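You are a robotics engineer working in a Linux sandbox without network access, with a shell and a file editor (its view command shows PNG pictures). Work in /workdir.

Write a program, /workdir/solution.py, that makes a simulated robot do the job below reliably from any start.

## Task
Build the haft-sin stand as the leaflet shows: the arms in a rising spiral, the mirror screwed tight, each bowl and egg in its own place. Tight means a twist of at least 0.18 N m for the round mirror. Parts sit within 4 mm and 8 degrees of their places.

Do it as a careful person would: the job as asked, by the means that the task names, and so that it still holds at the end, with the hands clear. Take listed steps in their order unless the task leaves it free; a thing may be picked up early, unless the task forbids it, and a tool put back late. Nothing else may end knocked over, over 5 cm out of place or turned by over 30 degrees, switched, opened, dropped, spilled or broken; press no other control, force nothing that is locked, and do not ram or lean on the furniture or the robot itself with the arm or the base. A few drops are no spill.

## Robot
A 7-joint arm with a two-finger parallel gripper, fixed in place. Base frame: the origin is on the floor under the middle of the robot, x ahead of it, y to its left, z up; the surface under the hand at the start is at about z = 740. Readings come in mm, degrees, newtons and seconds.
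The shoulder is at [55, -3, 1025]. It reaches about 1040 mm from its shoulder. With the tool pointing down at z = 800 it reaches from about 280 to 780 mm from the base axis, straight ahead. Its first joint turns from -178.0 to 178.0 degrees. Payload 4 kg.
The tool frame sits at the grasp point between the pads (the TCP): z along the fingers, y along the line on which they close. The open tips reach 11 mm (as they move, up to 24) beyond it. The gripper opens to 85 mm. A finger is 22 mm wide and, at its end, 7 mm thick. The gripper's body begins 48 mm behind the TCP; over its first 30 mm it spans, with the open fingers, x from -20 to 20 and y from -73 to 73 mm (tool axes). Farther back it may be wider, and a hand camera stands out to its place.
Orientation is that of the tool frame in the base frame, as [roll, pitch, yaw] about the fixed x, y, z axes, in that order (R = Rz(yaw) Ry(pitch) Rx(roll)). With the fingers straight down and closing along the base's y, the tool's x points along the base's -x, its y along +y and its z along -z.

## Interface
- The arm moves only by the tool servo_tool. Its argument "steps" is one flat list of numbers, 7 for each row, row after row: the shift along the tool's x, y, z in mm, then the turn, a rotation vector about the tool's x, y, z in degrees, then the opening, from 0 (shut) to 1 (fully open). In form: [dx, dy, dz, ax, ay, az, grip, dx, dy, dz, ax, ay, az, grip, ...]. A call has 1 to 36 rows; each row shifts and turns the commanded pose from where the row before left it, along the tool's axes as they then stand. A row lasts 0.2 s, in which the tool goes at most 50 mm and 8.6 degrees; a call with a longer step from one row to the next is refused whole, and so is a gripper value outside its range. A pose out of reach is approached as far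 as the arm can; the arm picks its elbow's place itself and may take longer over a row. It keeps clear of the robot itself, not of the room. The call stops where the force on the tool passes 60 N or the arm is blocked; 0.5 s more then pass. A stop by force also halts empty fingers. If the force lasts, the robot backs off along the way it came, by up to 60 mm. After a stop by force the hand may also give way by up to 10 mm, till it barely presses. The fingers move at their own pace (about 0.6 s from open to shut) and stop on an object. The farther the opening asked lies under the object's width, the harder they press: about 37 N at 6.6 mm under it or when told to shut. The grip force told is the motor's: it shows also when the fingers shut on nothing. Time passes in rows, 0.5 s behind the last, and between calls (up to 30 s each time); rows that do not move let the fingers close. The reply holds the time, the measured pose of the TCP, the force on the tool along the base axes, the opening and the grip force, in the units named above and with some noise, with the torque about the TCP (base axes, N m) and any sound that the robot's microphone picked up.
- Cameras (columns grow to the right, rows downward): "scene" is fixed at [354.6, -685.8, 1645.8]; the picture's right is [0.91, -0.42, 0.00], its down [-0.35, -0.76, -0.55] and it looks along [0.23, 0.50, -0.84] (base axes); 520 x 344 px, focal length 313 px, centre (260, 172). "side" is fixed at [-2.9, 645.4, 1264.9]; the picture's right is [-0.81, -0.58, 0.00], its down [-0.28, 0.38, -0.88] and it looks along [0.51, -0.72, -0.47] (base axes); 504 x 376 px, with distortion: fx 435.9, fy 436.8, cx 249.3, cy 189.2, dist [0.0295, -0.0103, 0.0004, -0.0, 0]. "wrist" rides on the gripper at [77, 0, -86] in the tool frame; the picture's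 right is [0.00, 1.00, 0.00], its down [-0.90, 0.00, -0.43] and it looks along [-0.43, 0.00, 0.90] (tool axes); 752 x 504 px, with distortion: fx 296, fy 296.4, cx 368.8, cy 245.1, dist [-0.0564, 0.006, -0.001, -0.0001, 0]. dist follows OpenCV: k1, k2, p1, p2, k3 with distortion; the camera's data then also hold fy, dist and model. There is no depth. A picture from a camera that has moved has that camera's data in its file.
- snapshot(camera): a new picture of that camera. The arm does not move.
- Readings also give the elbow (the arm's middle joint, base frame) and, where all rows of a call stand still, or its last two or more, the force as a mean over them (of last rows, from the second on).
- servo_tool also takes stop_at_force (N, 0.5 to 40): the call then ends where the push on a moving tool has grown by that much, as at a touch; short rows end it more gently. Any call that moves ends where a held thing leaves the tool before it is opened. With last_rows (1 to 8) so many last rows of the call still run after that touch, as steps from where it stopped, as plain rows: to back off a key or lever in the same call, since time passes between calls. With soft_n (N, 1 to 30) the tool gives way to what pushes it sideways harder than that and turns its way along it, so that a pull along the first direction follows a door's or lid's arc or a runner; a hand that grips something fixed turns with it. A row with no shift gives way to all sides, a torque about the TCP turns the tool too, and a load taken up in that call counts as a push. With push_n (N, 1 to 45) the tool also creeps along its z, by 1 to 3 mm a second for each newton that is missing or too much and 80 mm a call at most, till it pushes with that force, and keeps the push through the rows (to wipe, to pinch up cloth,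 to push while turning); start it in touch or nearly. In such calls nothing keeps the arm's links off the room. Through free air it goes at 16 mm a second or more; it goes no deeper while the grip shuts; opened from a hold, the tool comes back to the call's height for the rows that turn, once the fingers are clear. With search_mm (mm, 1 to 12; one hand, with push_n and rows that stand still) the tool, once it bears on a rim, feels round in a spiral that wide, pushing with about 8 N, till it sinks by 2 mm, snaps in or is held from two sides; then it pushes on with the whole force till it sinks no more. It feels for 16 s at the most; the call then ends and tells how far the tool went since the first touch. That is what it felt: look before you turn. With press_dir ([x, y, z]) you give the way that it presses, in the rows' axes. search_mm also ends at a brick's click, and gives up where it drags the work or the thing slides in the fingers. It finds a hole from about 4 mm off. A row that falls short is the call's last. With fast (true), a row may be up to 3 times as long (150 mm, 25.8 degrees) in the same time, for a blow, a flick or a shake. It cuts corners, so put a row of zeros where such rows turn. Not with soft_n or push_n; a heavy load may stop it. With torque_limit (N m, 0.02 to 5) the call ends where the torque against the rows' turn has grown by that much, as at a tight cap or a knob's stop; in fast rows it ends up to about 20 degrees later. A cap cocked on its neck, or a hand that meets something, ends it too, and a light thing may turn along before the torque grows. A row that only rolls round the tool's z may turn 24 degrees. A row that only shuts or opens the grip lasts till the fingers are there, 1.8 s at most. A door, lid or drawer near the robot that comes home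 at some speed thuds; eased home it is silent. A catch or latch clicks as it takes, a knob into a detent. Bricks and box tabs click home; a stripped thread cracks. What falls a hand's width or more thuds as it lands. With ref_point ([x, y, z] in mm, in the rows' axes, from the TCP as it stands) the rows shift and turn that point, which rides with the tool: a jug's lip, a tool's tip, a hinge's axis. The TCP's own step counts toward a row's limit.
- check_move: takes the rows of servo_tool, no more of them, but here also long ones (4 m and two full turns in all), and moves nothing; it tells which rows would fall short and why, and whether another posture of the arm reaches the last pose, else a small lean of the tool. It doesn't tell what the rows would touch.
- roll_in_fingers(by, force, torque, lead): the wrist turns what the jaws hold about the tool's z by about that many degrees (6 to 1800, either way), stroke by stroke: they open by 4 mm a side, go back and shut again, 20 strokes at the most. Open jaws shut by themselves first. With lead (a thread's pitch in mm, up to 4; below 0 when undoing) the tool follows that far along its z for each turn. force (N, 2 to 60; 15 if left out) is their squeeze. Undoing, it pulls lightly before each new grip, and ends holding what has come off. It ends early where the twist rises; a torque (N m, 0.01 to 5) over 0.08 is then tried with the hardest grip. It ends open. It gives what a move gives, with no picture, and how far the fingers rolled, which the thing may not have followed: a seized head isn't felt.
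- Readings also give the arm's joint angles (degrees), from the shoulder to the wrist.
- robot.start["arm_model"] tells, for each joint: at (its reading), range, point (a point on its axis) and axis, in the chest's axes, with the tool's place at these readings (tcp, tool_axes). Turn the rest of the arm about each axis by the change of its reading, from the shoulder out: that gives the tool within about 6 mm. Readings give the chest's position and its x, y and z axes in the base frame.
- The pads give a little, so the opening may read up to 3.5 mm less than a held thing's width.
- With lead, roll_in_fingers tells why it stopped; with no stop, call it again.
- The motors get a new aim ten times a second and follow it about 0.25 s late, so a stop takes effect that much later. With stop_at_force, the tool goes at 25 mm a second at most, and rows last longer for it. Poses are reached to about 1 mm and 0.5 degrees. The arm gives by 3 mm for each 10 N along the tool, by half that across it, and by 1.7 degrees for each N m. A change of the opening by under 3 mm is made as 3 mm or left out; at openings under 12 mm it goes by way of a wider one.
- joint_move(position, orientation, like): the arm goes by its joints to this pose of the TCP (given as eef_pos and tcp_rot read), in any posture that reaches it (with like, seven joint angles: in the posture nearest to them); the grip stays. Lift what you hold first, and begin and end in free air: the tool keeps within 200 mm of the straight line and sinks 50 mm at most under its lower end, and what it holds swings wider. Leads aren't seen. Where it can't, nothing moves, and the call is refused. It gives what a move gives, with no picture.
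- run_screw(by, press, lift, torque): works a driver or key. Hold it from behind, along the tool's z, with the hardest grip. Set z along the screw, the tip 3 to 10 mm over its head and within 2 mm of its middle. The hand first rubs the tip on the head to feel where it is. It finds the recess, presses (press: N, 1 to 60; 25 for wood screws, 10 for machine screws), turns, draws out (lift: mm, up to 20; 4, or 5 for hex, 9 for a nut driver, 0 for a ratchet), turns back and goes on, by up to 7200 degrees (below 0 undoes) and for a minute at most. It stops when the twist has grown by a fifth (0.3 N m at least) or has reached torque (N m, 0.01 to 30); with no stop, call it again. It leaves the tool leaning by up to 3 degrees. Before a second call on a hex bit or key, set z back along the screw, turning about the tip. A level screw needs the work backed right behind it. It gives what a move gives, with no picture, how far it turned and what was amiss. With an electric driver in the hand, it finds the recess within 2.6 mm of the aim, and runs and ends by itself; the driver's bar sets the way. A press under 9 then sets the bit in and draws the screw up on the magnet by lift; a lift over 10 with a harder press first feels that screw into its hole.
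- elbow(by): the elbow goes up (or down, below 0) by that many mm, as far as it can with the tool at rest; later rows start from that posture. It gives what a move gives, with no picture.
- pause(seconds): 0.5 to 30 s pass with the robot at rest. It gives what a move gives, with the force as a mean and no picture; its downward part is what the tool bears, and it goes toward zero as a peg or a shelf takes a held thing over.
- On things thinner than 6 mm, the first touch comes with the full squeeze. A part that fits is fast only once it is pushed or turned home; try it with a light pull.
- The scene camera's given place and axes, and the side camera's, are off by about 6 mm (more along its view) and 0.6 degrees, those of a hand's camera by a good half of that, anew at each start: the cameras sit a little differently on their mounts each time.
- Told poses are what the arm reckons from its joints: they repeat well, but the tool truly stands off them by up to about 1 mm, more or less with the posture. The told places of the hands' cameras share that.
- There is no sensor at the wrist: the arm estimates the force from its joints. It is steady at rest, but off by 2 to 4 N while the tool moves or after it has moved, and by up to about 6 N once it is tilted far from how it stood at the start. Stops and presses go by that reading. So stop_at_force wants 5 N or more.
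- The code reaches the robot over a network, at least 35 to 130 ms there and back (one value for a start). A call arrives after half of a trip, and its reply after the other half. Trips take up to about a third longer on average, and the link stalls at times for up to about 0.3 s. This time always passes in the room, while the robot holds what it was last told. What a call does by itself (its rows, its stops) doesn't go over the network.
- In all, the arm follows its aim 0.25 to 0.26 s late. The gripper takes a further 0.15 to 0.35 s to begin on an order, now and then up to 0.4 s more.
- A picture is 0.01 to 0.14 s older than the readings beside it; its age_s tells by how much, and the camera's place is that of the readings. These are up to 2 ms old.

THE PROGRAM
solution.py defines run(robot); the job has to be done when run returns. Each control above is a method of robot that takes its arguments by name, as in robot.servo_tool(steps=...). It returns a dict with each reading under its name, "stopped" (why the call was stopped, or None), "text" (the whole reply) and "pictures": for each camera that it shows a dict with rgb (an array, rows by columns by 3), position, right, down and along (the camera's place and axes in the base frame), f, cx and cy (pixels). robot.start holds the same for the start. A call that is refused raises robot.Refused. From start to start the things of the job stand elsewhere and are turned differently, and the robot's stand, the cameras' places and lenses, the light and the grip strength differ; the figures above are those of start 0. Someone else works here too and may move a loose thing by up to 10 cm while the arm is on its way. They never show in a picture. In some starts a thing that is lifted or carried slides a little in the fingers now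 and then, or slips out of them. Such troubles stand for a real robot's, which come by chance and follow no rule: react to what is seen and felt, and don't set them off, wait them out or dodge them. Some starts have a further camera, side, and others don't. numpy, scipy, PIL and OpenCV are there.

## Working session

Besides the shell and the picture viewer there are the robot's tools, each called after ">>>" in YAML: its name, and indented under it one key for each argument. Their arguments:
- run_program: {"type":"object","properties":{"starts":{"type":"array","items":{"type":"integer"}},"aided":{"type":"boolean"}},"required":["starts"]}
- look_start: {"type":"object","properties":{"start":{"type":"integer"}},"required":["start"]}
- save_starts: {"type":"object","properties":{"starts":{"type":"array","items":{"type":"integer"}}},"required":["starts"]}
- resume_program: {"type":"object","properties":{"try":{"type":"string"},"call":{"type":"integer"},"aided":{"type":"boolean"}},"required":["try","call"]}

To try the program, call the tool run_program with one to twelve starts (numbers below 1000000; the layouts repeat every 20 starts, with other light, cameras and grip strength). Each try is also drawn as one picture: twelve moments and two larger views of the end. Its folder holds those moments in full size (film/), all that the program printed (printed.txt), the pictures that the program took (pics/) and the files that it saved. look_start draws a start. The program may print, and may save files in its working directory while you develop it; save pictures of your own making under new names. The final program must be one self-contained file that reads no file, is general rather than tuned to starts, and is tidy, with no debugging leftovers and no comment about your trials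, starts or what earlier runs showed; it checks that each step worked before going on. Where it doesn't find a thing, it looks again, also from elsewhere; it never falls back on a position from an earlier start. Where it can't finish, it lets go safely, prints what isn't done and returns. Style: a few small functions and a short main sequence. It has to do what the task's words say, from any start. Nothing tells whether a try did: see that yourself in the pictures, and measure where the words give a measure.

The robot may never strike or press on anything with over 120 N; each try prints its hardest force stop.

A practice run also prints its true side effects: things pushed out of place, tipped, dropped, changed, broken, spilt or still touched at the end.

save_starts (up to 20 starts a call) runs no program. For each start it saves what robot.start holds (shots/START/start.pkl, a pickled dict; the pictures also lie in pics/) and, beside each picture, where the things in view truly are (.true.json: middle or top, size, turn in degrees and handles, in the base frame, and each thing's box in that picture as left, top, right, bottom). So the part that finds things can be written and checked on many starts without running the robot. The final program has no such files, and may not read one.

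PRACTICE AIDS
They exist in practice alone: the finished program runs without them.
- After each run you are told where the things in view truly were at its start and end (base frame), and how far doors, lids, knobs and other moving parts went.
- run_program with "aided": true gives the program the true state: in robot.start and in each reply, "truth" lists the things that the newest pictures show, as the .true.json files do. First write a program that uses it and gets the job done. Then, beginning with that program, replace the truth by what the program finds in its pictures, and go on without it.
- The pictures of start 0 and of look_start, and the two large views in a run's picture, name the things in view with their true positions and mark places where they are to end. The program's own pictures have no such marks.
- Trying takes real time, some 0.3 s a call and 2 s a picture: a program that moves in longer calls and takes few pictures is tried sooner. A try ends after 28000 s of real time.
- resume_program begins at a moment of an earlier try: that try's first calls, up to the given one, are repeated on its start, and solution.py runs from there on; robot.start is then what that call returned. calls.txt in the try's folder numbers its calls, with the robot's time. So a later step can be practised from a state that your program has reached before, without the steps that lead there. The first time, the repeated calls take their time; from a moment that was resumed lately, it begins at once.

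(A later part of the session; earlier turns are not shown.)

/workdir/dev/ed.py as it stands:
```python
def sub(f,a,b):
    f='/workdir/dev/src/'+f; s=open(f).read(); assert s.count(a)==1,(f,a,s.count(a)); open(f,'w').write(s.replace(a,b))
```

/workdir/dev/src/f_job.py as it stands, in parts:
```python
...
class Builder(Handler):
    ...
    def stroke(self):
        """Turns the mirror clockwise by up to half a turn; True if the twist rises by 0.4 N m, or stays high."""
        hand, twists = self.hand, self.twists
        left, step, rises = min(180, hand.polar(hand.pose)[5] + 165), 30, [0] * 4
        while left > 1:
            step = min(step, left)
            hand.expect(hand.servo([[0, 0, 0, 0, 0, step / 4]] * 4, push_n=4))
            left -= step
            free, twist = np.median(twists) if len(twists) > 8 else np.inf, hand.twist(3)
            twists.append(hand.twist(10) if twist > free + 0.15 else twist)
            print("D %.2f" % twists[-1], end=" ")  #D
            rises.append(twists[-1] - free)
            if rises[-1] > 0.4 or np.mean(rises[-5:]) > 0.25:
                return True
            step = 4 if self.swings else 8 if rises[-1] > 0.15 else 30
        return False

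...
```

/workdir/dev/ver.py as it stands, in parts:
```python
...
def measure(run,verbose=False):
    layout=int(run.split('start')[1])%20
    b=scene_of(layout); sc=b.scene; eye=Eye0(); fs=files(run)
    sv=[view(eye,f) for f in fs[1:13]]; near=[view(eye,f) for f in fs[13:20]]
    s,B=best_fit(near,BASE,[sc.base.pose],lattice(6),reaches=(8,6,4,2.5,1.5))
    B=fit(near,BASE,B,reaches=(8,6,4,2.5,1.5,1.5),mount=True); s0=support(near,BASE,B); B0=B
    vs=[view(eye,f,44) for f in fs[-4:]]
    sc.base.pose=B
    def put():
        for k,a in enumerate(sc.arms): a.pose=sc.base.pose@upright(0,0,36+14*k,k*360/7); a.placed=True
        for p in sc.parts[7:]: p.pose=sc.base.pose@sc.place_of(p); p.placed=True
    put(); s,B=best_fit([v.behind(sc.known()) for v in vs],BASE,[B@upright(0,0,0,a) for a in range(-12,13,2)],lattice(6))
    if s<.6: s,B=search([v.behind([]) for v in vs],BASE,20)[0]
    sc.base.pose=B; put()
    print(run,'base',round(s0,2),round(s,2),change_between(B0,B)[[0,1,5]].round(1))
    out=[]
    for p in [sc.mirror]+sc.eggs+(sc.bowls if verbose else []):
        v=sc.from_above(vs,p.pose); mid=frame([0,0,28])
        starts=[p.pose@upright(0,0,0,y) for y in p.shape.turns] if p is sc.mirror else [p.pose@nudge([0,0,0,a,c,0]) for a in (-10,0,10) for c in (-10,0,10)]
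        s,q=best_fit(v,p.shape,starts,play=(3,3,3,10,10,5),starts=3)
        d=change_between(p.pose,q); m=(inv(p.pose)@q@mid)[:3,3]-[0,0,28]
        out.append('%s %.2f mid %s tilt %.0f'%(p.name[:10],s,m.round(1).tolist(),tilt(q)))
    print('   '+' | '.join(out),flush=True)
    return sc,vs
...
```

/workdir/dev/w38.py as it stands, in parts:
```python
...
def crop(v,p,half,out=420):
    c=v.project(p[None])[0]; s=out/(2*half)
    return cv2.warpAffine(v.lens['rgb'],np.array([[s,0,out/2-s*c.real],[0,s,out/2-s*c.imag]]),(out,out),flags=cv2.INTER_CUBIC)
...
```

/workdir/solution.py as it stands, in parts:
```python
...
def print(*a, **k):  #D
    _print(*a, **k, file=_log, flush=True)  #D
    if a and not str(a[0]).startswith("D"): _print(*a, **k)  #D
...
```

```bash
cd /workdir/runs; cut -c1-260 058_start115/log.txt; grep -h "D   mirror" 03[678]*/log.txt | awk '{n=0; for(i=1;i<=NF;i++) if($i=="mirror") n=i; s=""; for(i=(n>10?n-9:1);i<n;i++) if($i!="D") s=s" "$i; print s, "|", $(NF-1), $NF}' | awk -F'|' '{split($2,a," "); if (a[1]+0>15) print}' | head -20
```

```text
D inspect 0.85 [ 0.   0.4 -0.1]
D   arm 0.65 [-0.3 -0.2  0.   0.   0.  -0. ]
D   arm 0.71 [-0.3 -0.2  0.   0.   0.  -0.2]
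D   arm 0.77 [-0.2  0.6  0.   0.   0.  -1.2]
D   arm 0.8 [ 0.1 -0.1  0.   0.   0.  -2. ]
D   arm 0.8 [ 0.   0.5  0.   0.   0.  -2.8]
D   arm 0.84 [-0.3 -0.2  0.   0.   0.  -2.7]
D   arm 0.77 [-0.3  0.3  0.   0.   0.  -2.5]
D aside [-0.3 -0.6 -1.1 -2.9 -3.5 -4.  -3.3] 0
D   base 511 0.8 [ 0.3  0.3 -0. ] 0.8 [ 0.3  0.3 -0. ]
D inspect 0.85 [-0.2 -0.4  0.1]
D   arm 0.65 [-0.  -0.1  0.   0.   0.   0.2]
D   arm 0.71 [ 0.1 -0.1  0.   0.   0.   0.3]
D   arm 0.79 [ 0.1 -0.1  0.   0.   0.   1.1]
D   arm 0.8 [ 0.  -0.2  0.   0.   0.   1.7]
D   arm 0.8 [-0.  -0.1  0.   0.   0.   2.3]
D   arm 0.84 [-0.1  1.   0.   0.   0.   2.2]
D   arm 0.77 [0.  0.1 0.  0.  0.  3.3]
D inspect 0.86 [ 0.1  0.1 -0. ]
D   arm 0.65 [-0. -0.  0.  0.  0.  0.]
D   arm 0.72 [-0.1  0.   0.   0.   0.  -0. ]
D   arm 0.79 [-0.   0.1  0.   0.   0.  -0.1]
D   arm 0.8 [-0.1  0.2  0.   0.   0.  -0.1]
D   arm 0.81 [-0.   0.1  0.   0.   0.  -0. ]
D   arm 0.84 [-0.   0.1  0.   0.   0.  -0.1]
D   arm 0.78 [-0.   0.1  0.   0.   0.  -0. ]
D 0.04 D 0.53 D   mirror 0.59 [ 0.3  0.3 -1.2] z, lag, facing [873.6  32.3 -24.5]
D inspect 0.85 [0.1 0.1 0. ]
D   arm 0.65 [ 0.   0.1  0.   0.   0.  -0.1]
D   arm 0.71 [ 0.   0.2  0.   0.   0.  -0.1]
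D   arm 0.79 [ 0.   0.   0.   0.   0.  -0.1]
D   arm 0.8 [ 0.1 -0.3  0.   0.   0.   0.1]
D   arm 0.81 [ 0.1  0.   0.   0.   0.  -0.2]
D   arm 0.84 [ 0.1 -0.2  0.   0.   0.  -0. ]
D   arm 0.77 [ 0.  -0.1  0.   0.   0.  -0.2]
D inspect 0.85 [-0.1 -0.  -0. ]
D   arm 0.64 [ 0.1  0.1  0.   0.   0.  -0.2]
D   arm 0.7 [-0.1 -0.   0.   0.   0.  -0. ]
D   arm 0.78 [-0.1  0.3  0.   0.   0.  -0.2]
D   arm 0.79 [-0.1  0.2  0.   0.   0.  -0.1]
D   arm 0.81 [ 0.   0.1  0.   0.   0.  -0. ]
D   arm 0.83 [-0. -0.  0.  0.  0.  0.]
D   arm 0.77 [-0.1 -0.1  0.   0.   0.   0. ]
D aside [-0.2 -0.4  0.3 -0.7 -0.4 -0.1  1.3] 1
D inspect 0.86 [ 0.  -0.2  0. ]
D   arm 0.65 [-0.1 -0.2  0.   0.   0.   0.1]
D   arm 0.72 [ 0.  -0.1  0.   0.   0.   0.1]
D   arm 0.79 [ 0.1 -0.3  0.   0.   0.   0.2]
D   arm 0.81 [ 0.1 -0.1  0.   0.   0.   0. ]
D   arm 0.82 [ 0.  -0.1  0.   0.   0.   0. ]
D   arm 0.85 [-0.  -0.3  0.   0.   0.   0.2]
D   arm 0.77 [ 0. -0.  0.  0.  0.  0.]
 0.22 0.21 0.23 0.71 | 31.3 -14.1]
 0.01 0.10 0.23 0.17 | 79. ]
 0.01 0.25 0.51 0.72 | 32. 14.2]
 -0.06 0.22 0.23 0.62 | 33.6 -10.1]
 0.41 0.27 0.40 0.51 | 32.2 -10.1]
 -0.05 -0.20 -0.06 -0.17 | 77. ]
 -0.12 -0.03 0.04 0.36 | 31.7 -9.2]
 0.12 0.20 0.24 0.27 | 32.5 -6.6]
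 -0.17 -0.08 -0.01 0.46 | 31.8 -6.1]
 0.15 0.16 0.49 | 31.4 21.5]
 0.02 0.03 -0.06 0.04 | 78. ]
 0.07 0.11 0.40 0.54 | 34.4 -14.8]
 0.16 0.35 0.38 0.52 | 32.3 9.5]
 0.44 0.34 0.47 0.62 | 32. -6.2]
 0.09 0.29 0.33 0.49 | 30.5 10.4]
 0.26 0.91 | 31.5 -17.5]
 0.00 0.08 0.08 0.09 | 81. ]
 0.29 0.35 0.22 0.64 | 32.4 -23.5]
```

```bash
cd /workdir/dev; python - <<'E'
from ed import sub
sub('f_job.py','''        """Turns the mirror clockwise by up to half a turn; True if the twist rises by 0.4 N m, or stays high."""
        hand, twists = self.hand, self.twists
''','''        """Turns the mirror clockwise by up to half a turn; True if the twist rises far enough, or stays high."""
        hand, twists, enough = self.hand, self.twists, 0.55 if self.swings else 0.4  # N m
''')
sub('f_job.py','''if rises[-1] > 0.4 or''','''if rises[-1] > enough or''')
E
cd /workdir; dev/build.sh final; awk 'length>120' solution.py | cut -c1-200; grep -nE '#D|debug|pickle|open\(' solution.py | cut -c1-200; cp solution.py dev/final_v5.py; diff dev/final_v4.py dev/final_v5.py
```

```text
1380 solution.py
716a717,720
>     def slot(self, level):
>         """Where the arm of this level belongs, in the frame of the base."""
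>         return upright(0, 0, 36 + 14 * level, level * 360 / 7)
> 
1183a1188
>         self.swings = 0   # how often the arms were turned back
1234c1239
<         scene, places = self.scene, [upright(0, 0, 36 + 14 * k, k * 360 / 7) for k in range(level, 7)]
---
>         scene, places = self.scene, [self.scene.slot(k) for k in range(level, 7)]
1250,1252c1255,1257
<         """Turns the mirror clockwise by up to half a turn; True if the twist rises by 0.4 N m, or stays high."""
<         hand, twists = self.hand, self.twists
<         left, step = min(180, hand.polar(hand.pose)[5] + 165), 30
---
>         """Turns the mirror clockwise by up to half a turn; True if the twist rises far enough, or stays high."""
>         hand, twists, enough = self.hand, self.twists, 0.55 if self.swings else 0.4  # N m
>         left, step, rises = min(180, hand.polar(hand.pose)[5] + 165), 30, [0] * 4
1259c1264,1265
<             if twists[-1] > free + 0.4 or np.mean(twists[-5:]) > free + 0.25:
---
>             rises.append(twists[-1] - free)
>             if rises[-1] > enough or np.mean(rises[-5:]) > 0.25:
1261c1267
<             step = 8 if twists[-1] > free + 0.15 else 30
---
>             step = 4 if self.swings else 8 if rises[-1] > 0.15 else 30
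1304a1311,1335
>     def dragged(self):
>         """Whether the mirror has dragged a ring out of line, while that can still be put right."""
>         scene = self.scene
>         aside = [apply(inv(scene.base.pose @ scene.slot(k)), ARM.spot(arm.pose))[1] for k, arm in enumerate(scene.arms)]
>         return min(aside) < -1.5 and self.swings < 3 and not any(bowl.placed for bowl in scene.bowls)
> 
>     def swing_back(self):
>         """Turns the top arm back by its ring. The arms below follow, and so does the mirror, which loosens it."""
>         hand, scene, arm = self.hand, self.scene, self.scene.arms[-1]
>         self.swings += 1
>         holds = [grasp(ARM.pinches[1], side, lean) for side, lean in product((0, 180), range(-30, 31, 10))]
>         cost, hold = cheapest((awkwardness(scene, arm, arm.pose, hold), hold) for hold in holds)
>         if np.isinf(cost):
>             raise Trouble("there is no way to grasp the top ring")
>         hand.jaws(hold.gap)
>         hand.travel(lifted(arm.pose @ hold.tool, 50))
>         scene.check_base(self.look())
>         hand.expect(hand.slide(arm.pose @ hold.tool, 4, stop_at_force=10))
>         self.tight = False
>         self.grip(arm, hold)
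>         beyond = scene.base.pose @ scene.slot(6) @ upright(0, 0, 0, 2)  # as the hand gives, and the mirror drags again
>         for _ in range(2):
>             hand.slide(beyond @ hold.tool, 0.4, stop_at_force=15)
>         self.let_go()
> 
1311,1312c1342,1346
<         if not self.tight:
<             self.add_mirror()
---
>         while not self.tight or self.dragged():
>             if self.tight:
>                 self.swing_back()
>             else:
>                 self.add_mirror()
```

>>> run_program:
  starts: [120,121,122,123,124,135,136,137,138,139]
  aided: false

```text
start 120: the program ran to its end; ended at 2720 s after 1393 calls; force stops 0; side effects: none; picture: runs/059_start120/film.png
truly, at the start (base frame, mm): marble base middle [578.0, -100.0, 814.0], turned -88.0 degrees; ring arm middle [412.0, 252.0, 753.0], turned 180.0 degrees; ring arm middle [410.0, 189.0, 753.0], turned 0.0 degrees; ring arm middle [412.0, 126.0, 753.0], turned 180.0 degrees; ring arm middle [410.0, 315.0, 753.0], turned 0.0 degrees; ring arm middle [577.0, 315.0, 753.0], turned 180.0 degrees; ring arm middle [574.0, 252.0, 753.0], turned 0.0 degrees; ring arm middle [576.0, 188.0, 753.0], turned 180.0 degrees; small bowl of garlic middle [582.0, -464.0, 776.0], turned -85.0 degrees; small bowl of wheat sprouts middle [487.0, -386.0, 774.0], turned -85.0 degrees; small bowl of samanu pudding middle [566.0, -292.0, 762.0], turned -85.0 degrees; small bowl of senjed berries middle [391.0, -308.0, 766.0], turned -85.0 degrees; small bowl of apple middle [495.0, -472.0, 776.0], turned -85.0 degrees; small bowl of sumac middle [574.0, -378.0, 766.0], turned -85.0 degrees; small bowl of coins middle [479.0, -300.0, 764.0], turned -85.0 degrees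; red painted egg middle [330.0, -432.0, 773.0], turned -85.0 degrees
truly, at the end (base frame, mm): marble base middle [579.0, -99.0, 814.0], turned -89.0 degrees; ring arm middle [638.0, -55.0, 853.0], turned 78.0 degrees; ring arm middle [668.0, -78.0, 839.0], turned 27.0 degrees; ring arm middle [640.0, -140.0, 811.0], turned -76.0 degrees; ring arm middle [585.0, -99.0, 783.0], turned -179.0 degrees; ring arm middle [601.0, -65.0, 867.0], turned 130.0 degrees; ring arm middle [669.0, -116.0, 825.0], turned -25.0 degrees; ring arm middle [602.0, -132.0, 797.0], turned -127.0 degrees; small bowl of garlic middle [704.0, -132.0, 853.0], turned -83.0 degrees; small bowl of wheat sprouts middle [547.0, -100.0, 809.0], turned 6.0 degrees; small bowl of samanu pudding middle [579.0, -163.0, 811.0], turned 46.0 degrees; small bowl of senjed berries middle [650.0, -177.0, 829.0], turned 67.0 degrees; small bowl of apple middle [702.0, -60.0, 867.0], turned -143.0 degrees; small bowl of sumac middle [645.0, -18.0, 871.0], turned -143.0 degrees; small bowl of coins middle [577.0, -35.0, 883.0], turned -123.0 degrees; red painted egg middle [490.0, -31.0, 779.0], turned 176.0 degrees
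The stand is built.

start 121: the program ran to its end; ended at 3322 s after 1801 calls; force stops 0; side effects: none; picture: runs/059_start121/film.png
truly, at the start (base frame, mm): marble base middle [460.0, 453.0, 814.0], turned -49.0 degrees; ring arm middle [117.0, 606.0, 753.0], turned -137.0 degrees; ring arm middle [158.0, 558.0, 753.0], turned 43.0 degrees; ring arm middle [203.0, 514.0, 753.0], turned -137.0 degrees; ring arm middle [72.0, 651.0, 753.0], turned 43.0 degrees; ring arm middle [193.0, 764.0, 753.0], turned -137.0 degrees; ring arm middle [235.0, 717.0, 753.0], turned 43.0 degrees; ring arm middle [280.0, 672.0, 753.0], turned -137.0 degrees; small bowl of garlic middle [771.0, 198.0, 776.0], turned -45.0 degrees; small bowl of wheat sprouts middle [648.0, 198.0, 774.0], turned -45.0 degrees; small bowl of samanu pudding middle [650.0, 321.0, 762.0], turned -45.0 degrees; small bowl of senjed berries middle [524.0, 198.0, 766.0], turned -45.0 degrees; small bowl of apple middle [708.0, 136.0, 776.0], turned -45.0 degrees; small bowl of sumac middle [710.0, 260.0, 766.0], turned -45.0 degrees; small bowl of coins middle [587.0, 259.0, 764.0], turned -45.0 degrees; red painted egg middle [556.0, 63.0, 773.0], turned -45.0 degrees
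truly, at the end (base frame, mm): marble base middle [460.0, 453.0, 814.0], turned -50.0 degrees; ring arm middle [478.0, 524.0, 853.0], turned 118.0 degrees; ring arm middle [516.0, 525.0, 839.0], turned 65.0 degrees; ring arm middle [499.0, 442.0, 797.0], turned -89.0 degrees; ring arm middle [541.0, 496.0, 825.0], turned 14.0 degrees; ring arm middle [465.0, 457.0, 783.0], turned -140.0 degrees; ring arm middle [533.0, 459.0, 811.0], turned -37.0 degrees; ring arm middle [455.0, 492.0, 867.0], turned 170.0 degrees; small bowl of garlic middle [578.0, 506.0, 853.0], turned 5.0 degrees; small bowl of wheat sprouts middle [435.0, 433.0, 809.0], turned -25.0 degrees; small bowl of samanu pudding middle [500.0, 404.0, 811.0], turned -35.0 degrees; small bowl of senjed berries middle [564.0, 436.0, 829.0], turned -36.0 degrees; small bowl of apple middle [533.0, 560.0, 867.0], turned -95.0 degrees; small bowl of sumac middle [460.0, 558.0, 871.0], turned -55.0 degrees; small bowl of coins middle [417.0, 500.0, 883.0], turned 75.0 degrees; red painted egg middle [349.0, 449.0, 779.0], turned -147.0 degrees
Trouble: a move was stopped (the held thing left the tool; the commanded pose is now the measured one)
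The stand is built.

start 122: the program ran to its end; ended at 2916 s after 1516 calls; force stops 0; side effects: none; picture: runs/059_start122/film.png
truly, at the start (base frame, mm): marble base middle [381.0, 480.0, 814.0], turned -69.0 degrees; ring arm middle [29.0, 612.0, 753.0], turned -136.0 degrees; ring arm middle [70.0, 565.0, 753.0], turned 44.0 degrees; ring arm middle [116.0, 521.0, 753.0], turned -136.0 degrees; ring arm middle [-17.0, 657.0, 753.0], turned 44.0 degrees; ring arm middle [104.0, 771.0, 753.0], turned -136.0 degrees; ring arm middle [146.0, 724.0, 753.0], turned 44.0 degrees; ring arm middle [191.0, 680.0, 753.0], turned -136.0 degrees; small bowl of garlic middle [663.0, 214.0, 776.0], turned -44.0 degrees; small bowl of wheat sprouts middle [540.0, 211.0, 774.0], turned -44.0 degrees; small bowl of samanu pudding middle [540.0, 335.0, 762.0], turned -44.0 degrees; small bowl of senjed berries middle [417.0, 209.0, 766.0], turned -44.0 degrees; small bowl of apple middle [602.0, 151.0, 776.0], turned -44.0 degrees; small bowl of sumac middle [602.0, 274.0, 766.0], turned -44.0 degrees; small bowl of coins middle [478.0, 272.0, 764.0], turned -44.0 degrees; red painted egg middle [451.0, 75.0, 773.0], turned -44.0 degrees
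truly, at the end (base frame, mm): marble base middle [377.0, 482.0, 814.0], turned -72.0 degrees; ring arm middle [388.0, 521.0, 867.0], turned 146.0 degrees; ring arm middle [468.0, 491.0, 825.0], turned -8.0 degrees; ring arm middle [457.0, 527.0, 839.0], turned 43.0 degrees; ring arm middle [421.0, 541.0, 853.0], turned 94.0 degrees; ring arm middle [383.0, 484.0, 783.0], turned -162.0 degrees; ring arm middle [447.0, 460.0, 811.0], turned -60.0 degrees; ring arm middle [409.0, 457.0, 797.0], turned -111.0 degrees; small bowl of garlic middle [506.0, 484.0, 853.0], turned -118.0 degrees; small bowl of wheat sprouts middle [347.0, 473.0, 809.0], turned 32.0 degrees; small bowl of samanu pudding middle [395.0, 422.0, 811.0], turned 89.0 degrees; small bowl of senjed berries middle [466.0, 427.0, 829.0], turned -47.0 degrees; small bowl of apple middle [485.0, 553.0, 867.0], turned -66.0 degrees; small bowl of sumac middle [419.0, 579.0, 871.0], turned -83.0 degrees; small bowl of coins middle [357.0, 543.0, 883.0], turned -47.0 degrees; red painted egg middle [273.0, 522.0, 779.0], turned -78.0 degrees
Trouble: a move was stopped (stopped in row 3: the held thing left the tool; the commanded pose is now the measured one)
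The stand is built.

start 123: the program ran to its end; ended at 2773 s after 1452 calls; force stops 0; side effects: none; picture: runs/059_start123/film.png
truly, at the start (base frame, mm): marble base middle [569.0, 92.0, 814.0], turned -88.0 degrees; ring arm middle [382.0, 438.0, 753.0], turned -172.0 degrees; ring arm middle [388.0, 375.0, 753.0], turned 8.0 degrees; ring arm middle [400.0, 313.0, 753.0], turned -172.0 degrees; ring arm middle [370.0, 500.0, 753.0], turned 8.0 degrees; ring arm middle [535.0, 524.0, 753.0], turned -172.0 degrees; ring arm middle [542.0, 461.0, 753.0], turned 8.0 degrees; ring arm middle [553.0, 399.0, 753.0], turned -172.0 degrees; small bowl of garlic middle [568.0, -298.0, 776.0], turned -90.0 degrees; small bowl of wheat sprouts middle [481.0, -211.0, 774.0], turned -90.0 degrees; small bowl of samanu pudding middle [569.0, -125.0, 762.0], turned -90.0 degrees; small bowl of senjed berries middle [393.0, -124.0, 766.0], turned -90.0 degrees; small bowl of apple middle [480.0, -298.0, 776.0], turned -90.0 degrees; small bowl of sumac middle [569.0, -212.0, 766.0], turned -90.0 degrees; small bowl of coins middle [481.0, -125.0, 764.0], turned -90.0 degrees; red painted egg middle [320.0, -242.0, 773.0], turned -90.0 degrees
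truly, at the end (base frame, mm): marble base middle [569.0, 92.0, 814.0], turned -88.0 degrees; ring arm middle [593.0, 58.0, 797.0], turned -126.0 degrees; ring arm middle [659.0, 76.0, 825.0], turned -23.0 degrees; ring arm middle [631.0, 51.0, 811.0], turned -74.0 degrees; ring arm middle [575.0, 91.0, 783.0], turned -178.0 degrees; ring arm middle [590.0, 125.0, 867.0], turned 132.0 degrees; ring arm middle [658.0, 113.0, 839.0], turned 28.0 degrees; ring arm middle [627.0, 136.0, 853.0], turned 79.0 degrees; small bowl of garlic middle [695.0, 60.0, 853.0], turned -79.0 degrees; small bowl of wheat sprouts middle [537.0, 89.0, 809.0], turned 122.0 degrees; small bowl of samanu pudding middle [571.0, 26.0, 811.0], turned -68.0 degrees; small bowl of senjed berries middle [641.0, 13.0, 829.0], turned -129.0 degrees; small bowl of apple middle [692.0, 131.0, 867.0], turned -142.0 degrees; small bowl of sumac middle [634.0, 174.0, 871.0], turned -109.0 degrees; small bowl of coins middle [564.0, 153.0, 883.0], turned -79.0 degrees; red painted egg middle [481.0, 158.0, 779.0], turned -179.0 degrees
The stand is built.

start 124: the program ran to its end; ended at 2740 s after 1443 calls; force stops 0; side effects: none; picture: runs/059_start124/film.png
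truly, at the start (base frame, mm): marble base middle [558.0, -90.0, 814.0], turned -100.0 degrees; ring arm middle [390.0, 284.0, 753.0], turned -179.0 degrees; ring arm middle [389.0, 220.0, 753.0], turned 1.0 degrees; ring arm middle [392.0, 157.0, 753.0], turned -179.0 degrees; ring arm middle [386.0, 347.0, 753.0], turned 1.0 degrees; ring arm middle [552.0, 351.0, 753.0], turned -179.0 degrees; ring arm middle [551.0, 287.0, 753.0], turned 1.0 degrees; ring arm middle [555.0, 224.0, 753.0], turned -179.0 degrees; small bowl of garlic middle [579.0, -508.0, 776.0], turned -92.0 degrees; small bowl of wheat sprouts middle [494.0, -418.0, 774.0], turned -92.0 degrees; small bowl of samanu pudding middle [585.0, -335.0, 762.0], turned -92.0 degrees; small bowl of senjed berries middle [409.0, -329.0, 766.0], turned -92.0 degrees; small bowl of apple middle [491.0, -505.0, 776.0], turned -92.0 degrees; small bowl of sumac middle [582.0, -421.0, 766.0], turned -92.0 degrees; small bowl of coins middle [497.0, -332.0, 764.0], turned -92.0 degrees; red painted egg middle [333.0, -444.0, 773.0], turned -92.0 degrees
truly, at the end (base frame, mm): marble base middle [559.0, -90.0, 814.0], turned -100.0 degrees; ring arm middle [610.0, -143.0, 811.0], turned -87.0 degrees; ring arm middle [650.0, -87.0, 839.0], turned 16.0 degrees; ring arm middle [575.0, -128.0, 797.0], turned -139.0 degrees; ring arm middle [644.0, -125.0, 825.0], turned -35.0 degrees; ring arm middle [625.0, -59.0, 853.0], turned 67.0 degrees; ring arm middle [565.0, -92.0, 783.0], turned 170.0 degrees; ring arm middle [586.0, -61.0, 867.0], turned 119.0 degrees; small bowl of garlic middle [675.0, -147.0, 853.0], turned -93.0 degrees; small bowl of wheat sprouts middle [528.0, -85.0, 809.0], turned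 7.0 degrees; small bowl of samanu pudding middle [546.0, -152.0, 811.0], turned 38.0 degrees; small bowl of senjed berries middle [612.0, -181.0, 829.0], turned -132.0 degrees; small bowl of apple middle [687.0, -77.0, 867.0], turned -152.0 degrees; small bowl of sumac middle [640.0, -24.0, 871.0], turned -152.0 degrees; small bowl of coins middle [568.0, -28.0, 883.0], turned -132.0 degrees; red painted egg middle [486.0, -7.0, 779.0], turned -121.0 degrees
The stand is built.

start 135: the program ran to its end; ended at 2902 s after 1525 calls; force stops 0; side effects: none; picture: runs/059_start135/film.png
truly, at the start (base frame, mm): marble base middle [421.0, 427.0, 814.0], turned -49.0 degrees; ring arm middle [82.0, 552.0, 753.0], turned -128.0 degrees; ring arm middle [130.0, 510.0, 753.0], turned 52.0 degrees; ring arm middle [181.0, 473.0, 753.0], turned -128.0 degrees; ring arm middle [31.0, 589.0, 753.0], turned 52.0 degrees; ring arm middle [134.0, 719.0, 753.0], turned -128.0 degrees; ring arm middle [182.0, 678.0, 753.0], turned 52.0 degrees; ring arm middle [233.0, 641.0, 753.0], turned -128.0 degrees; small bowl of garlic middle [721.0, 148.0, 776.0], turned -50.0 degrees; small bowl of wheat sprouts middle [598.0, 157.0, 774.0], turned -50.0 degrees; small bowl of samanu pudding middle [609.0, 280.0, 762.0], turned -50.0 degrees; small bowl of senjed berries middle [475.0, 166.0, 766.0], turned -50.0 degrees; small bowl of apple middle [654.0, 91.0, 776.0], turned -50.0 degrees; small bowl of sumac middle [665.0, 214.0, 766.0], turned -50.0 degrees; small bowl of coins middle [542.0, 223.0, 764.0], turned -50.0 degrees; red painted egg middle [497.0, 29.0, 773.0], turned -50.0 degrees
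truly, at the end (base frame, mm): marble base middle [419.0, 427.0, 814.0], turned -54.0 degrees; ring arm middle [458.0, 413.0, 797.0], turned -92.0 degrees; ring arm middle [502.0, 465.0, 825.0], turned 12.0 degrees; ring arm middle [442.0, 496.0, 853.0], turned 113.0 degrees; ring arm middle [424.0, 430.0, 783.0], turned -143.0 degrees; ring arm middle [493.0, 428.0, 811.0], turned -40.0 degrees; ring arm middle [479.0, 495.0, 839.0], turned 62.0 degrees; ring arm middle [417.0, 467.0, 867.0], turned 166.0 degrees; small bowl of garlic middle [539.0, 472.0, 853.0], turned 127.0 degrees; small bowl of wheat sprouts middle [394.0, 407.0, 809.0], turned -134.0 degrees; small bowl of samanu pudding middle [457.0, 374.0, 811.0], turned -33.0 degrees; small bowl of senjed berries middle [522.0, 404.0, 829.0], turned -84.0 degrees; small bowl of apple middle [498.0, 528.0, 867.0], turned -114.0 degrees; small bowl of sumac middle [426.0, 531.0, 871.0], turned -74.0 degrees; small bowl of coins middle [380.0, 477.0, 883.0], turned -44.0 degrees; red painted egg middle [308.0, 432.0, 779.0], turned -145.0 degrees
Trouble: garlic is not where it was
The stand is built.

start 136: the program ran to its end; ended at 3212 s after 1632 calls; force stops 0; side effects: none; picture: runs/059_start136/film.png
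truly, at the start (base frame, mm): marble base middle [442.0, 496.0, 814.0], turned -35.0 degrees; ring arm middle [92.0, 596.0, 753.0], turned -123.0 degrees; ring arm middle [144.0, 559.0, 753.0], turned 57.0 degrees; ring arm middle [198.0, 527.0, 753.0], turned -123.0 degrees; ring arm middle [37.0, 628.0, 753.0], turned 57.0 degrees; ring arm middle [127.0, 768.0, 753.0], turned -123.0 degrees; ring arm middle [179.0, 732.0, 753.0], turned 57.0 degrees; ring arm middle [234.0, 700.0, 753.0], turned -123.0 degrees; small bowl of garlic middle [748.0, 190.0, 776.0], turned -45.0 degrees; small bowl of wheat sprouts middle [624.0, 189.0, 774.0], turned -45.0 degrees; small bowl of samanu pudding middle [626.0, 312.0, 762.0], turned -45.0 degrees; small bowl of senjed berries middle [501.0, 188.0, 766.0], turned -45.0 degrees; small bowl of apple middle [685.0, 128.0, 776.0], turned -45.0 degrees; small bowl of sumac middle [687.0, 251.0, 766.0], turned -45.0 degrees; small bowl of coins middle [563.0, 250.0, 764.0], turned -45.0 degrees; red painted egg middle [533.0, 54.0, 773.0], turned -45.0 degrees
truly, at the end (base frame, mm): marble base middle [441.0, 497.0, 814.0], turned -37.0 degrees; ring arm middle [482.0, 495.0, 797.0], turned -76.0 degrees; ring arm middle [442.0, 571.0, 853.0], turned 131.0 degrees; ring arm middle [511.0, 520.0, 811.0], turned -24.0 degrees; ring arm middle [510.0, 558.0, 825.0], turned 28.0 degrees; ring arm middle [445.0, 503.0, 783.0], turned -127.0 degrees; ring arm middle [479.0, 581.0, 839.0], turned 79.0 degrees; ring arm middle [428.0, 535.0, 867.0], turned -177.0 degrees; small bowl of garlic middle [544.0, 576.0, 853.0], turned -42.0 degrees; small bowl of wheat sprouts middle [423.0, 472.0, 809.0], turned 168.0 degrees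; small bowl of samanu pudding middle [492.0, 458.0, 811.0], turned -32.0 degrees; small bowl of senjed berries middle [547.0, 504.0, 829.0], turned -80.0 degrees; small bowl of apple middle [487.0, 618.0, 867.0], turned -96.0 degrees; small bowl of sumac middle [418.0, 599.0, 871.0], turned -102.0 degrees; small bowl of coins middle [390.0, 534.0, 883.0], turned -90.0 degrees; red painted egg middle [334.0, 468.0, 779.0], turned -133.0 degrees
Trouble: a move was stopped (stopped in row 6: the held thing left the tool; the commanded pose is now the measured one)
The stand is built.

start 137: the program ran to its end; ended at 2760 s after 1435 calls; force stops 0; side effects: none; picture: runs/059_start137/film.png
truly, at the start (base frame, mm): marble base middle [484.0, 389.0, 814.0], turned -38.0 degrees; ring arm middle [63.0, 558.0, 753.0], turned -145.0 degrees; ring arm middle [97.0, 505.0, 753.0], turned 35.0 degrees; ring arm middle [136.0, 455.0, 753.0], turned -145.0 degrees; ring arm middle [24.0, 608.0, 753.0], turned 35.0 degrees; ring arm middle [159.0, 705.0, 753.0], turned -145.0 degrees; ring arm middle [194.0, 652.0, 753.0], turned 35.0 degrees; ring arm middle [233.0, 602.0, 753.0], turned -145.0 degrees; small bowl of garlic middle [750.0, 136.0, 776.0], turned -42.0 degrees; small bowl of wheat sprouts middle [627.0, 128.0, 774.0], turned -42.0 degrees; small bowl of samanu pudding middle [621.0, 251.0, 762.0], turned -42.0 degrees; small bowl of senjed berries middle [504.0, 120.0, 766.0], turned -42.0 degrees; small bowl of apple middle [691.0, 70.0, 776.0], turned -42.0 degrees; small bowl of sumac middle [685.0, 194.0, 766.0], turned -42.0 degrees; small bowl of coins middle [562.0, 185.0, 764.0], turned -42.0 degrees; red painted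 egg middle [544.0, -13.0, 773.0], turned -42.0 degrees
truly, at the end (base frame, mm): marble base middle [481.0, 392.0, 814.0], turned -41.0 degrees; ring arm middle [552.0, 409.0, 811.0], turned -28.0 degrees; ring arm middle [485.0, 397.0, 783.0], turned -131.0 degrees; ring arm middle [522.0, 387.0, 797.0], turned -80.0 degrees; ring arm middle [554.0, 447.0, 825.0], turned 24.0 degrees; ring arm middle [470.0, 430.0, 867.0], turned 179.0 degrees; ring arm middle [525.0, 472.0, 839.0], turned 75.0 degrees; ring arm middle [487.0, 464.0, 853.0], turned 127.0 degrees; small bowl of garlic middle [589.0, 463.0, 853.0], turned 17.0 degrees; small bowl of wheat sprouts middle [460.0, 368.0, 809.0], turned -33.0 degrees; small bowl of samanu pudding middle [529.0, 349.0, 811.0], turned 37.0 degrees; small bowl of senjed berries middle [586.0, 391.0, 829.0], turned 98.0 degrees; small bowl of apple middle [535.0, 509.0, 867.0], turned -93.0 degrees; small bowl of sumac middle [465.0, 495.0, 871.0], turned -96.0 degrees; small bowl of coins middle [432.0, 431.0, 883.0], turned -83.0 degrees; red painted egg middle [371.0, 372.0, 779.0], turned -133.0 degrees
The stand is built.

start 138: the program ran to its end; ended at 2975 s after 1609 calls; force stops 0; side effects: none; picture: runs/059_start138/film.png
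truly, at the start (base frame, mm): marble base middle [546.0, 70.0, 814.0], turned -97.0 degrees; ring arm middle [408.0, 423.0, 753.0], turned 171.0 degrees; ring arm middle [396.0, 361.0, 753.0], turned -9.0 degrees; ring arm middle [389.0, 298.0, 753.0], turned 171.0 degrees; ring arm middle [415.0, 486.0, 753.0], turned -9.0 degrees; ring arm middle [580.0, 461.0, 753.0], turned 171.0 degrees; ring arm middle [568.0, 399.0, 753.0], turned -9.0 degrees; ring arm middle [561.0, 336.0, 753.0], turned 171.0 degrees; small bowl of garlic middle [571.0, -332.0, 776.0], turned -94.0 degrees; small bowl of wheat sprouts middle [490.0, -239.0, 774.0], turned -94.0 degrees; small bowl of samanu pudding middle [584.0, -160.0, 762.0], turned -94.0 degrees; small bowl of senjed berries middle [409.0, -146.0, 766.0], turned -94.0 degrees; small bowl of apple middle [483.0, -326.0, 776.0], turned -94.0 degrees; small bowl of sumac middle [578.0, -246.0, 766.0], turned -94.0 degrees; small bowl of coins middle [497.0, -153.0, 764.0], turned -94.0 degrees; red painted egg middle [328.0, -259.0, 773.0], turned -94.0 degrees
truly, at the end (base frame, mm): marble base middle [546.0, 70.0, 814.0], turned -98.0 degrees; ring arm middle [564.0, 33.0, 797.0], turned -137.0 degrees; ring arm middle [599.0, 19.0, 811.0], turned -86.0 degrees; ring arm middle [611.0, 104.0, 853.0], turned 69.0 degrees; ring arm middle [632.0, 39.0, 825.0], turned -34.0 degrees; ring arm middle [572.0, 100.0, 867.0], turned 121.0 degrees; ring arm middle [552.0, 69.0, 783.0], turned 172.0 degrees; ring arm middle [637.0, 77.0, 839.0], turned 17.0 degrees; small bowl of garlic middle [663.0, 17.0, 853.0], turned -92.0 degrees; small bowl of wheat sprouts middle [514.0, 75.0, 809.0], turned -72.0 degrees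; small bowl of samanu pudding middle [535.0, 7.0, 811.0], turned 38.0 degrees; small bowl of senjed berries middle [602.0, -18.0, 829.0], turned 106.0 degrees; small bowl of apple middle [674.0, 88.0, 867.0], turned -149.0 degrees; small bowl of sumac middle [625.0, 140.0, 871.0], turned -152.0 degrees; small bowl of coins middle [553.0, 133.0, 883.0], turned -83.0 degrees; red painted egg middle [468.0, 149.0, 779.0], turned 165.0 degrees
Trouble: a move was stopped (stopped in row 3: the held thing left the tool; the commanded pose is now the measured one)
Trouble: a move was stopped (stopped in row 3: the held thing left the tool; the commanded pose is now the measured one)
The stand is built.

start 139: the program ran to its end; ended at 2722 s after 1435 calls; force stops 0; side effects: none; picture: runs/059_start139/film.png
truly, at the start (base frame, mm): marble base middle [542.0, 16.0, 814.0], turned -83.0 degrees; ring arm middle [390.0, 340.0, 753.0], turned 175.0 degrees; ring arm middle [382.0, 278.0, 753.0], turned -5.0 degrees; ring arm middle [379.0, 214.0, 753.0], turned 175.0 degrees; ring arm middle [393.0, 404.0, 753.0], turned -5.0 degrees; ring arm middle [559.0, 389.0, 753.0], turned 175.0 degrees; ring arm middle [551.0, 326.0, 753.0], turned -5.0 degrees; ring arm middle [548.0, 263.0, 753.0], turned 175.0 degrees; small bowl of garlic middle [563.0, -408.0, 776.0], turned -92.0 degrees; small bowl of wheat sprouts middle [478.0, -319.0, 774.0], turned -92.0 degrees; small bowl of samanu pudding middle [569.0, -235.0, 762.0], turned -92.0 degrees; small bowl of senjed berries middle [393.0, -229.0, 766.0], turned -92.0 degrees; small bowl of apple middle [476.0, -405.0, 776.0], turned -92.0 degrees; small bowl of sumac middle [566.0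, -322.0, 766.0], turned -92.0 degrees; small bowl of coins middle [481.0, -232.0, 764.0], turned -92.0 degrees; red painted egg middle [317.0, -345.0, 773.0], turned -92.0 degrees
truly, at the end (base frame, mm): marble base middle [544.0, 20.0, 814.0], turned -85.0 degrees; ring arm middle [570.0, -13.0, 797.0], turned -124.0 degrees; ring arm middle [550.0, 20.0, 783.0], turned -175.0 degrees; ring arm middle [600.0, 67.0, 853.0], turned 82.0 degrees; ring arm middle [635.0, 8.0, 825.0], turned -20.0 degrees; ring arm middle [608.0, -18.0, 811.0], turned -72.0 degrees; ring arm middle [631.0, 46.0, 839.0], turned 31.0 degrees; ring arm middle [563.0, 55.0, 867.0], turned 134.0 degrees; small bowl of garlic middle [671.0, -5.0, 853.0], turned -78.0 degrees; small bowl of wheat sprouts middle [512.0, 16.0, 809.0], turned 122.0 degrees; small bowl of samanu pudding middle [549.0, -44.0, 811.0], turned -17.0 degrees; small bowl of senjed berries middle [620.0, -53.0, 829.0], turned 53.0 degrees; small bowl of apple middle [664.0, 65.0, 867.0], turned -158.0 degrees; small bowl of sumac middle [606.0, 104.0, 871.0], turned -118.0 degrees; small bowl of coins middle [537.0, 82.0, 883.0], turned -138.0 degrees; red painted egg middle [451.0, 81.0, 779.0], turned -178.0 degrees
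The stand is built.
```

```bash
cd /workdir; cmp solution.py dev/final_v5.py && cmp solution.py runs/059_start139/solution.py && echo "solution.py is the version that ran"
python - <<'E'
import numpy as np
D={
120:((579,-99,-89),[(585,-99,-179),(602,-132,-127),(640,-140,-76),(669,-116,-25),(668,-78,27),(638,-55,78),(601,-65,130)],[(547,-100),(579,-163),(650,-177),(704,-132),(702,-60),(645,-18),(577,-35)],(490,-31)),
121:((460,453,-50),[(465,457,-140),(499,442,-89),(533,459,-37),(541,496,14),(516,525,65),(478,524,118),(455,492,170)],[(435,433),(500,404),(564,436),(578,506),(533,560),(460,558),(417,500)],(349,449)),
122:((377,482,-72),[(383,484,-162),(409,457,-111),(447,460,-60),(468,491,-8),(457,527,43),(421,541,94),(388,521,146)],[(347,473),(395,422),(466,427),(506,484),(485,553),(419,579),(357,543)],(273,522)),
123:((569,92,-88),[(575,91,-178),(593,58,-126),(631,51,-74),(659,76,-23),(658,113,28),(627,136,79),(590,125,132)],[(537,89),(571,26),(641,13),(695,60),(692,131),(634,174),(564,153)],(481,158)),
124:((559,-90,-100),[(565,-92,170),(575,-128,-139),(610,-143,-87),(644,-125,-35),(650,-87,16),(625,-59,67),(586,-61,119)],[(528,-85),(546,-152),(612,-181),(675,-147),(687,-77),(640,-24),(568,-28)],(486,-7)),
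135:((419,427,-54),[(424,430,-143),(458,413,-92),(493,428,-40),(502,465,12),(479,495,62),(442,496,113),(417,467,166)],[(394,407),(457,374),(522,404),(539,472),(498,528),(426,531),(380,477)],(308,432)),
136:((441,497,-37),[(445,503,-127),(482,495,-76),(511,520,-24),(510,558,28),(479,581,79),(442,571,131),(428,535,-177)],[(423,472),(492,458),(547,504),(544,576),(487,618),(418,599),(390,534)],(334,468)),
137:((481,392,-41),[(485,397,-131),(522,387,-80),(552,409,-28),(554,447,24),(525,472,75),(487,464,127),(470,430,179)],[(460,368),(529,349),(586,391),(589,463),(535,509),(465,495),(432,431)],(371,372)),
138:((546,70,-98),[(552,69,172),(564,33,-137),(599,19,-86),(632,39,-34),(637,77,17),(611,104,69),(572,100,121)],[(514,75),(535,7),(602,-18),(663,17),(674,88),(625,140),(553,133)],(468,149)),
139:((544,20,-85),[(550,20,-175),(570,-13,-124),(608,-18,-72),(635,8,-20),(631,46,31),(600,67,82),(563,55,134)],[(512,16),(549,-44),(620,-53),(671,-5),(664,65),(606,104),(537,82)],(451,81))}
u=lambda d:np.array([np.cos(np.radians(d)),np.sin(np.radians(d))])
for s,((x,y,yaw),arms,bowls,egg) in D.items():
    h=yaw-90; post=np.array([x,y])-50*u(h); n=np.linalg.norm
    ang=[(a[2]-h-k*360/7+180)%360-180 for k,a in enumerate(arms)]
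    am=[n(a[:2]-(post+44.25*u(h+k*360/7))) for k,a in enumerate(arms)]
    br=[n(b-(np.array(a[:2])+37.75*u(a[2]))) for a,b in zip(arms,bowls)]
    bi=[n(b-(post+82*u(h+k*360/7))) for k,b in enumerate(bowls)]
    print(s,'arm deg %.1f arm mm %.1f | bowl-to-ring %.1f bowl-to-ideal %.1f | red egg %.1f'%(max(map(abs,ang)),max(am),max(br),max(bi),n(egg-(post+137*u(h)-69*u(h+90)))))
E
cd dev; export OMP_NUM_THREADS=1
sed -i 's/for a in range(-12,13,2)\],lattice(6))/for a in range(-12,13,1)],lattice(9))/; s/    if s<.6: s,B=search/    if s<.45: s,B=search/' ver.py
python w39.py $(for i in 120 121 122 123 124 135 136 137 138 139; do echo 059_start$i; done) 2>&1 | tail -55
```

```text
solution.py is the version that ran
120 arm deg 0.6 arm mm 1.2 | bowl-to-ring 1.1 bowl-to-ideal 1.6 | red egg 1.0
121 arm deg 1.4 arm mm 1.9 | bowl-to-ring 1.7 bowl-to-ideal 1.7 | red egg 0.9
122 arm deg 1.1 arm mm 1.1 | bowl-to-ring 1.9 bowl-to-ideal 2.5 | red egg 1.3
123 arm deg 1.4 arm mm 2.4 | bowl-to-ring 1.8 bowl-to-ideal 3.4 | red egg 1.4
124 arm deg 0.7 arm mm 1.6 | bowl-to-ring 0.9 bowl-to-ideal 1.7 | red egg 0.7
135 arm deg 1.7 arm mm 1.5 | bowl-to-ring 1.3 bowl-to-ideal 1.8 | red egg 0.3
136 arm deg 1.4 arm mm 1.5 | bowl-to-ring 1.6 bowl-to-ideal 1.5 | red egg 1.1
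137 arm deg 1.4 arm mm 1.7 | bowl-to-ring 1.1 bowl-to-ideal 2.2 | red egg 0.9
138 arm deg 0.9 arm mm 1.5 | bowl-to-ring 1.4 bowl-to-ideal 1.0 | red egg 2.0
139 arm deg 0.7 arm mm 1.5 | bowl-to-ring 1.0 bowl-to-ideal 1.9 | red egg 0.4
059_start120
   yellow 0.85 0.7  0.85 0.7  tilt 0.82 6.6  |  0.86 0.3  0.86 0.3  tilt 0.83 3.0
   blue   0.80 1.3  0.80 1.3  tilt 0.79 7.7  |  0.81 0.5  0.81 0.5  tilt 0.81 1.5
   red    0.80 1.5  0.80 1.5  tilt 0.80 3.2  |  0.82 1.0  0.82 1.5  tilt 0.84 1.2
   pink   0.81 0.8  0.81 0.8  tilt 0.77 4.8  |  0.83 0.4  0.83 0.4  tilt 0.80 1.7
059_start121
   yellow 0.86 0.6  0.86 0.6  tilt 0.85 5.7  |  0.86 0.7  0.86 0.7  tilt 0.84 3.0
   blue   0.83 1.1  0.83 1.1  tilt 0.84 8.1  |  0.79 0.9  0.79 0.9  tilt 0.82 4.1
   red    0.82 1.5  0.83 1.5  tilt 0.79 4.3  |  0.85 1.2  0.85 1.3  tilt 0.85 1.0
   pink   0.84 1.0  0.83 1.0  tilt 0.82 5.3  |  0.82 0.8  0.82 0.8  tilt 0.79 2.9
059_start122
   yellow 0.74 0.3  0.74 0.4  tilt 0.74 7.1  |  0.79 0.6  0.79 0.6  tilt 0.78 3.4
   blue   0.77 1.1  0.77 1.1  tilt 0.77 9.6  |  0.69 0.9  0.69 0.9  tilt 0.76 5.7
   red    0.81 1.1  0.81 1.4  tilt 0.80 4.5  |  0.75 0.6  0.75 0.6  tilt 0.77 1.1
   pink   0.77 0.9  0.78 0.9  tilt 0.77 4.3  |  0.70 0.5  0.70 0.5  tilt 0.70 1.7
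059_start123
   yellow 0.81 0.1  0.81 0.2  tilt 0.79 6.4  |  0.80 0.5  0.80 0.5  tilt 0.77 3.2
   blue   0.73 1.7  0.73 1.7  tilt 0.77 9.2  |  0.82 0.6  0.82 0.6  tilt 0.83 1.3
   red    0.72 0.7  0.72 0.7  tilt 0.71 6.7  |  0.79 0.2  0.79 0.2  tilt 0.80 2.8
   pink   0.79 0.8  0.79 0.9  tilt 0.75 5.3  |  0.76 0.8  0.77 0.9  tilt 0.74 2.0
059_start124
   yellow 0.80 0.1  0.80 0.1  tilt 0.81 5.5  |  0.88 0.2  0.88 0.2  tilt 0.85 2.3
   blue   0.80 0.9  0.81 0.9  tilt 0.81 7.5  |  0.84 0.5  0.84 0.5  tilt 0.85 1.8
   red    0.82 1.0  0.82 1.0  tilt 0.82 3.2  |  0.85 0.4  0.85 0.4  tilt 0.86 1.0
   pink   0.83 0.6  0.83 0.6  tilt 0.81 5.0  |  0.81 0.4  0.81 0.4  tilt 0.79 2.0
059_start135
   yellow 0.81 0.9  0.81 0.9  tilt 0.80 7.0  |  0.85 0.6  0.85 0.6  tilt 0.83 3.3
   blue   0.77 1.0  0.77 1.0  tilt 0.79 8.5  |  0.82 0.3  0.82 0.3  tilt 0.84 1.3
   red    0.78 0.4  0.78 0.4  tilt 0.75 5.0  |  0.81 0.1  0.81 0.1  tilt 0.81 2.6
   pink   0.82 0.3  0.82 0.3  tilt 0.79 5.6  |  0.80 0.6  0.80 0.8  tilt 0.75 3.3
059_start136
   yellow 0.84 0.7  0.84 0.7  tilt 0.83 6.6  |  0.85 0.6  0.85 0.6  tilt 0.83 2.0
   blue   0.77 1.2  0.77 1.2  tilt 0.79 8.6  |  0.82 0.5  0.82 0.5  tilt 0.85 1.6
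   red    0.80 0.4  0.80 0.4  tilt 0.77 4.5  |  0.81 0.3  0.81 0.3  tilt 0.80 2.7
   pink   0.79 0.4  0.79 0.4  tilt 0.76 4.3  |  0.81 0.7  0.81 0.7  tilt 0.77 2.0
059_start137
   yellow 0.84 0.7  0.84 0.7  tilt 0.83 8.5  |  0.87 0.6  0.87 0.6  tilt 0.84 2.6
   blue   0.78 0.7  0.79 0.4  tilt 0.80 9.4  |  0.83 1.0  0.83 1.1  tilt 0.86 1.9
   red    0.81 0.7  0.82 1.0  tilt 0.79 4.4  |  0.83 0.4  0.83 0.4  tilt 0.84 2.1
   pink   0.83 0.6  0.83 0.6  tilt 0.79 4.7  |  0.83 0.2  0.83 0.2  tilt 0.79 2.2
059_start138
   yellow 0.86 0.7  0.86 0.8  tilt 0.85 5.9  |  0.87 1.1  0.87 1.1  tilt 0.84 2.7
   blue   0.82 0.7  0.82 0.7  tilt 0.83 6.5  |  0.83 0.8  0.83 0.8  tilt 0.86 4.4
   red    0.80 1.4  0.80 1.4  tilt 0.79 4.4  |  0.84 1.6  0.84 1.6  tilt 0.84 1.1
   pink   0.85 0.5  0.85 0.6  tilt 0.82 4.4  |  0.83 0.6  0.83 0.6  tilt 0.80 2.1
059_start139
   yellow 0.84 0.8  0.84 0.8  tilt 0.83 8.6  |  0.84 0.8  0.85 0.9  tilt 0.81 3.4
   blue   0.75 0.2  0.79 2.1  tilt 0.78 7.8  |  0.81 0.5  0.81 0.5  tilt 0.84 1.8
   red    0.78 0.8  0.79 1.0  tilt 0.76 5.5  |  0.79 0.7  0.78 1.0  tilt 0.79 3.8
   pink   0.79 0.5  0.79 0.6  tilt 0.75 5.5  |  0.78 1.3  0.78 1.3  tilt 0.73 3.1
```

```bash
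cd /workdir/dev; export OMP_NUM_THREADS=1; (python ver.py 059_start120 059_start121 059_start122 059_start123 059_start124 > /tmp/a.txt 2>&1 &  python ver.py 059_start135 059_start136 059_start137 059_start138 059_start139 > /tmp/b.txt 2>&1; wait); cat /tmp/a.txt /tmp/b.txt | cut -c1-50
cd /workdir; python - <<'E'
from PIL import Image, ImageDraw
import glob,os
W=Image.new('RGB',(1600,640))
for k,s in enumerate([120,121,122,123,124,135,136,137,138,139]):
    fs=sorted(glob.glob(f'runs/059_start{s}/pics/*_wrist.png'),key=lambda f:int(os.path.basename(f).split('_')[0]))
    im=Image.open(fs[-2]).crop((209,0,529,320)); ImageDraw.Draw(im).text((4,4),str(s),fill='yellow'); W.paste(im,(320*(k%5),320*(k//5)))
W.save('dev/end059.png')
E
```

```text
059_start120 base 0.9 0.74 [-1.  -0.1 -1.1]
   the mirror 0.63 mid [0.2, -0.2, 0.8] tilt 0 | y
059_start121 base 0.9 0.81 [-0.3  0.2 -0.3]
   the mirror 0.64 mid [0.2, 0.2, 0.6] tilt 0 | ye
059_start122 base 0.84 0.55 [ 3.3  0.1 -3.5]
   the mirror 0.55 mid [-0.3, -0.1, 0.2] tilt 0 | 
059_start123 base 0.86 0.71 [ 0.4  1.9 -0.6]
   the mirror 0.60 mid [-0.2, -0.4, -0.1] tilt 0 |
059_start124 base 0.91 0.79 [-0.3  0.4 -0.4]
   the mirror 0.63 mid [0.0, 0.0, 1.1] tilt 0 | ye
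059_start135 base 0.88 0.54 [ 2.   2.5 -5. ]
   the mirror 0.60 mid [-0.2, 0.2, 0.3] tilt 0 | y
059_start136 base 0.88 0.7 [-0.5 -0.3 -1.1]
   the mirror 0.61 mid [0.0, -0.3, 0.1] tilt 0 | y
059_start137 base 0.89 0.62 [ 0.  -1.  -3.3]
   the mirror 0.60 mid [0.3, 0.1, 0.8] tilt 0 | ye
059_start138 base 0.9 0.79 [ 0.3  0.1 -0.2]
   the mirror 0.63 mid [-0.0, 0.0, 0.7] tilt 0 | y
059_start139 base 0.88 0.65 [-3.  -0.6 -2.2]
   the mirror 0.61 mid [0.4, 0.1, 0.2] tilt 0 | ye
```

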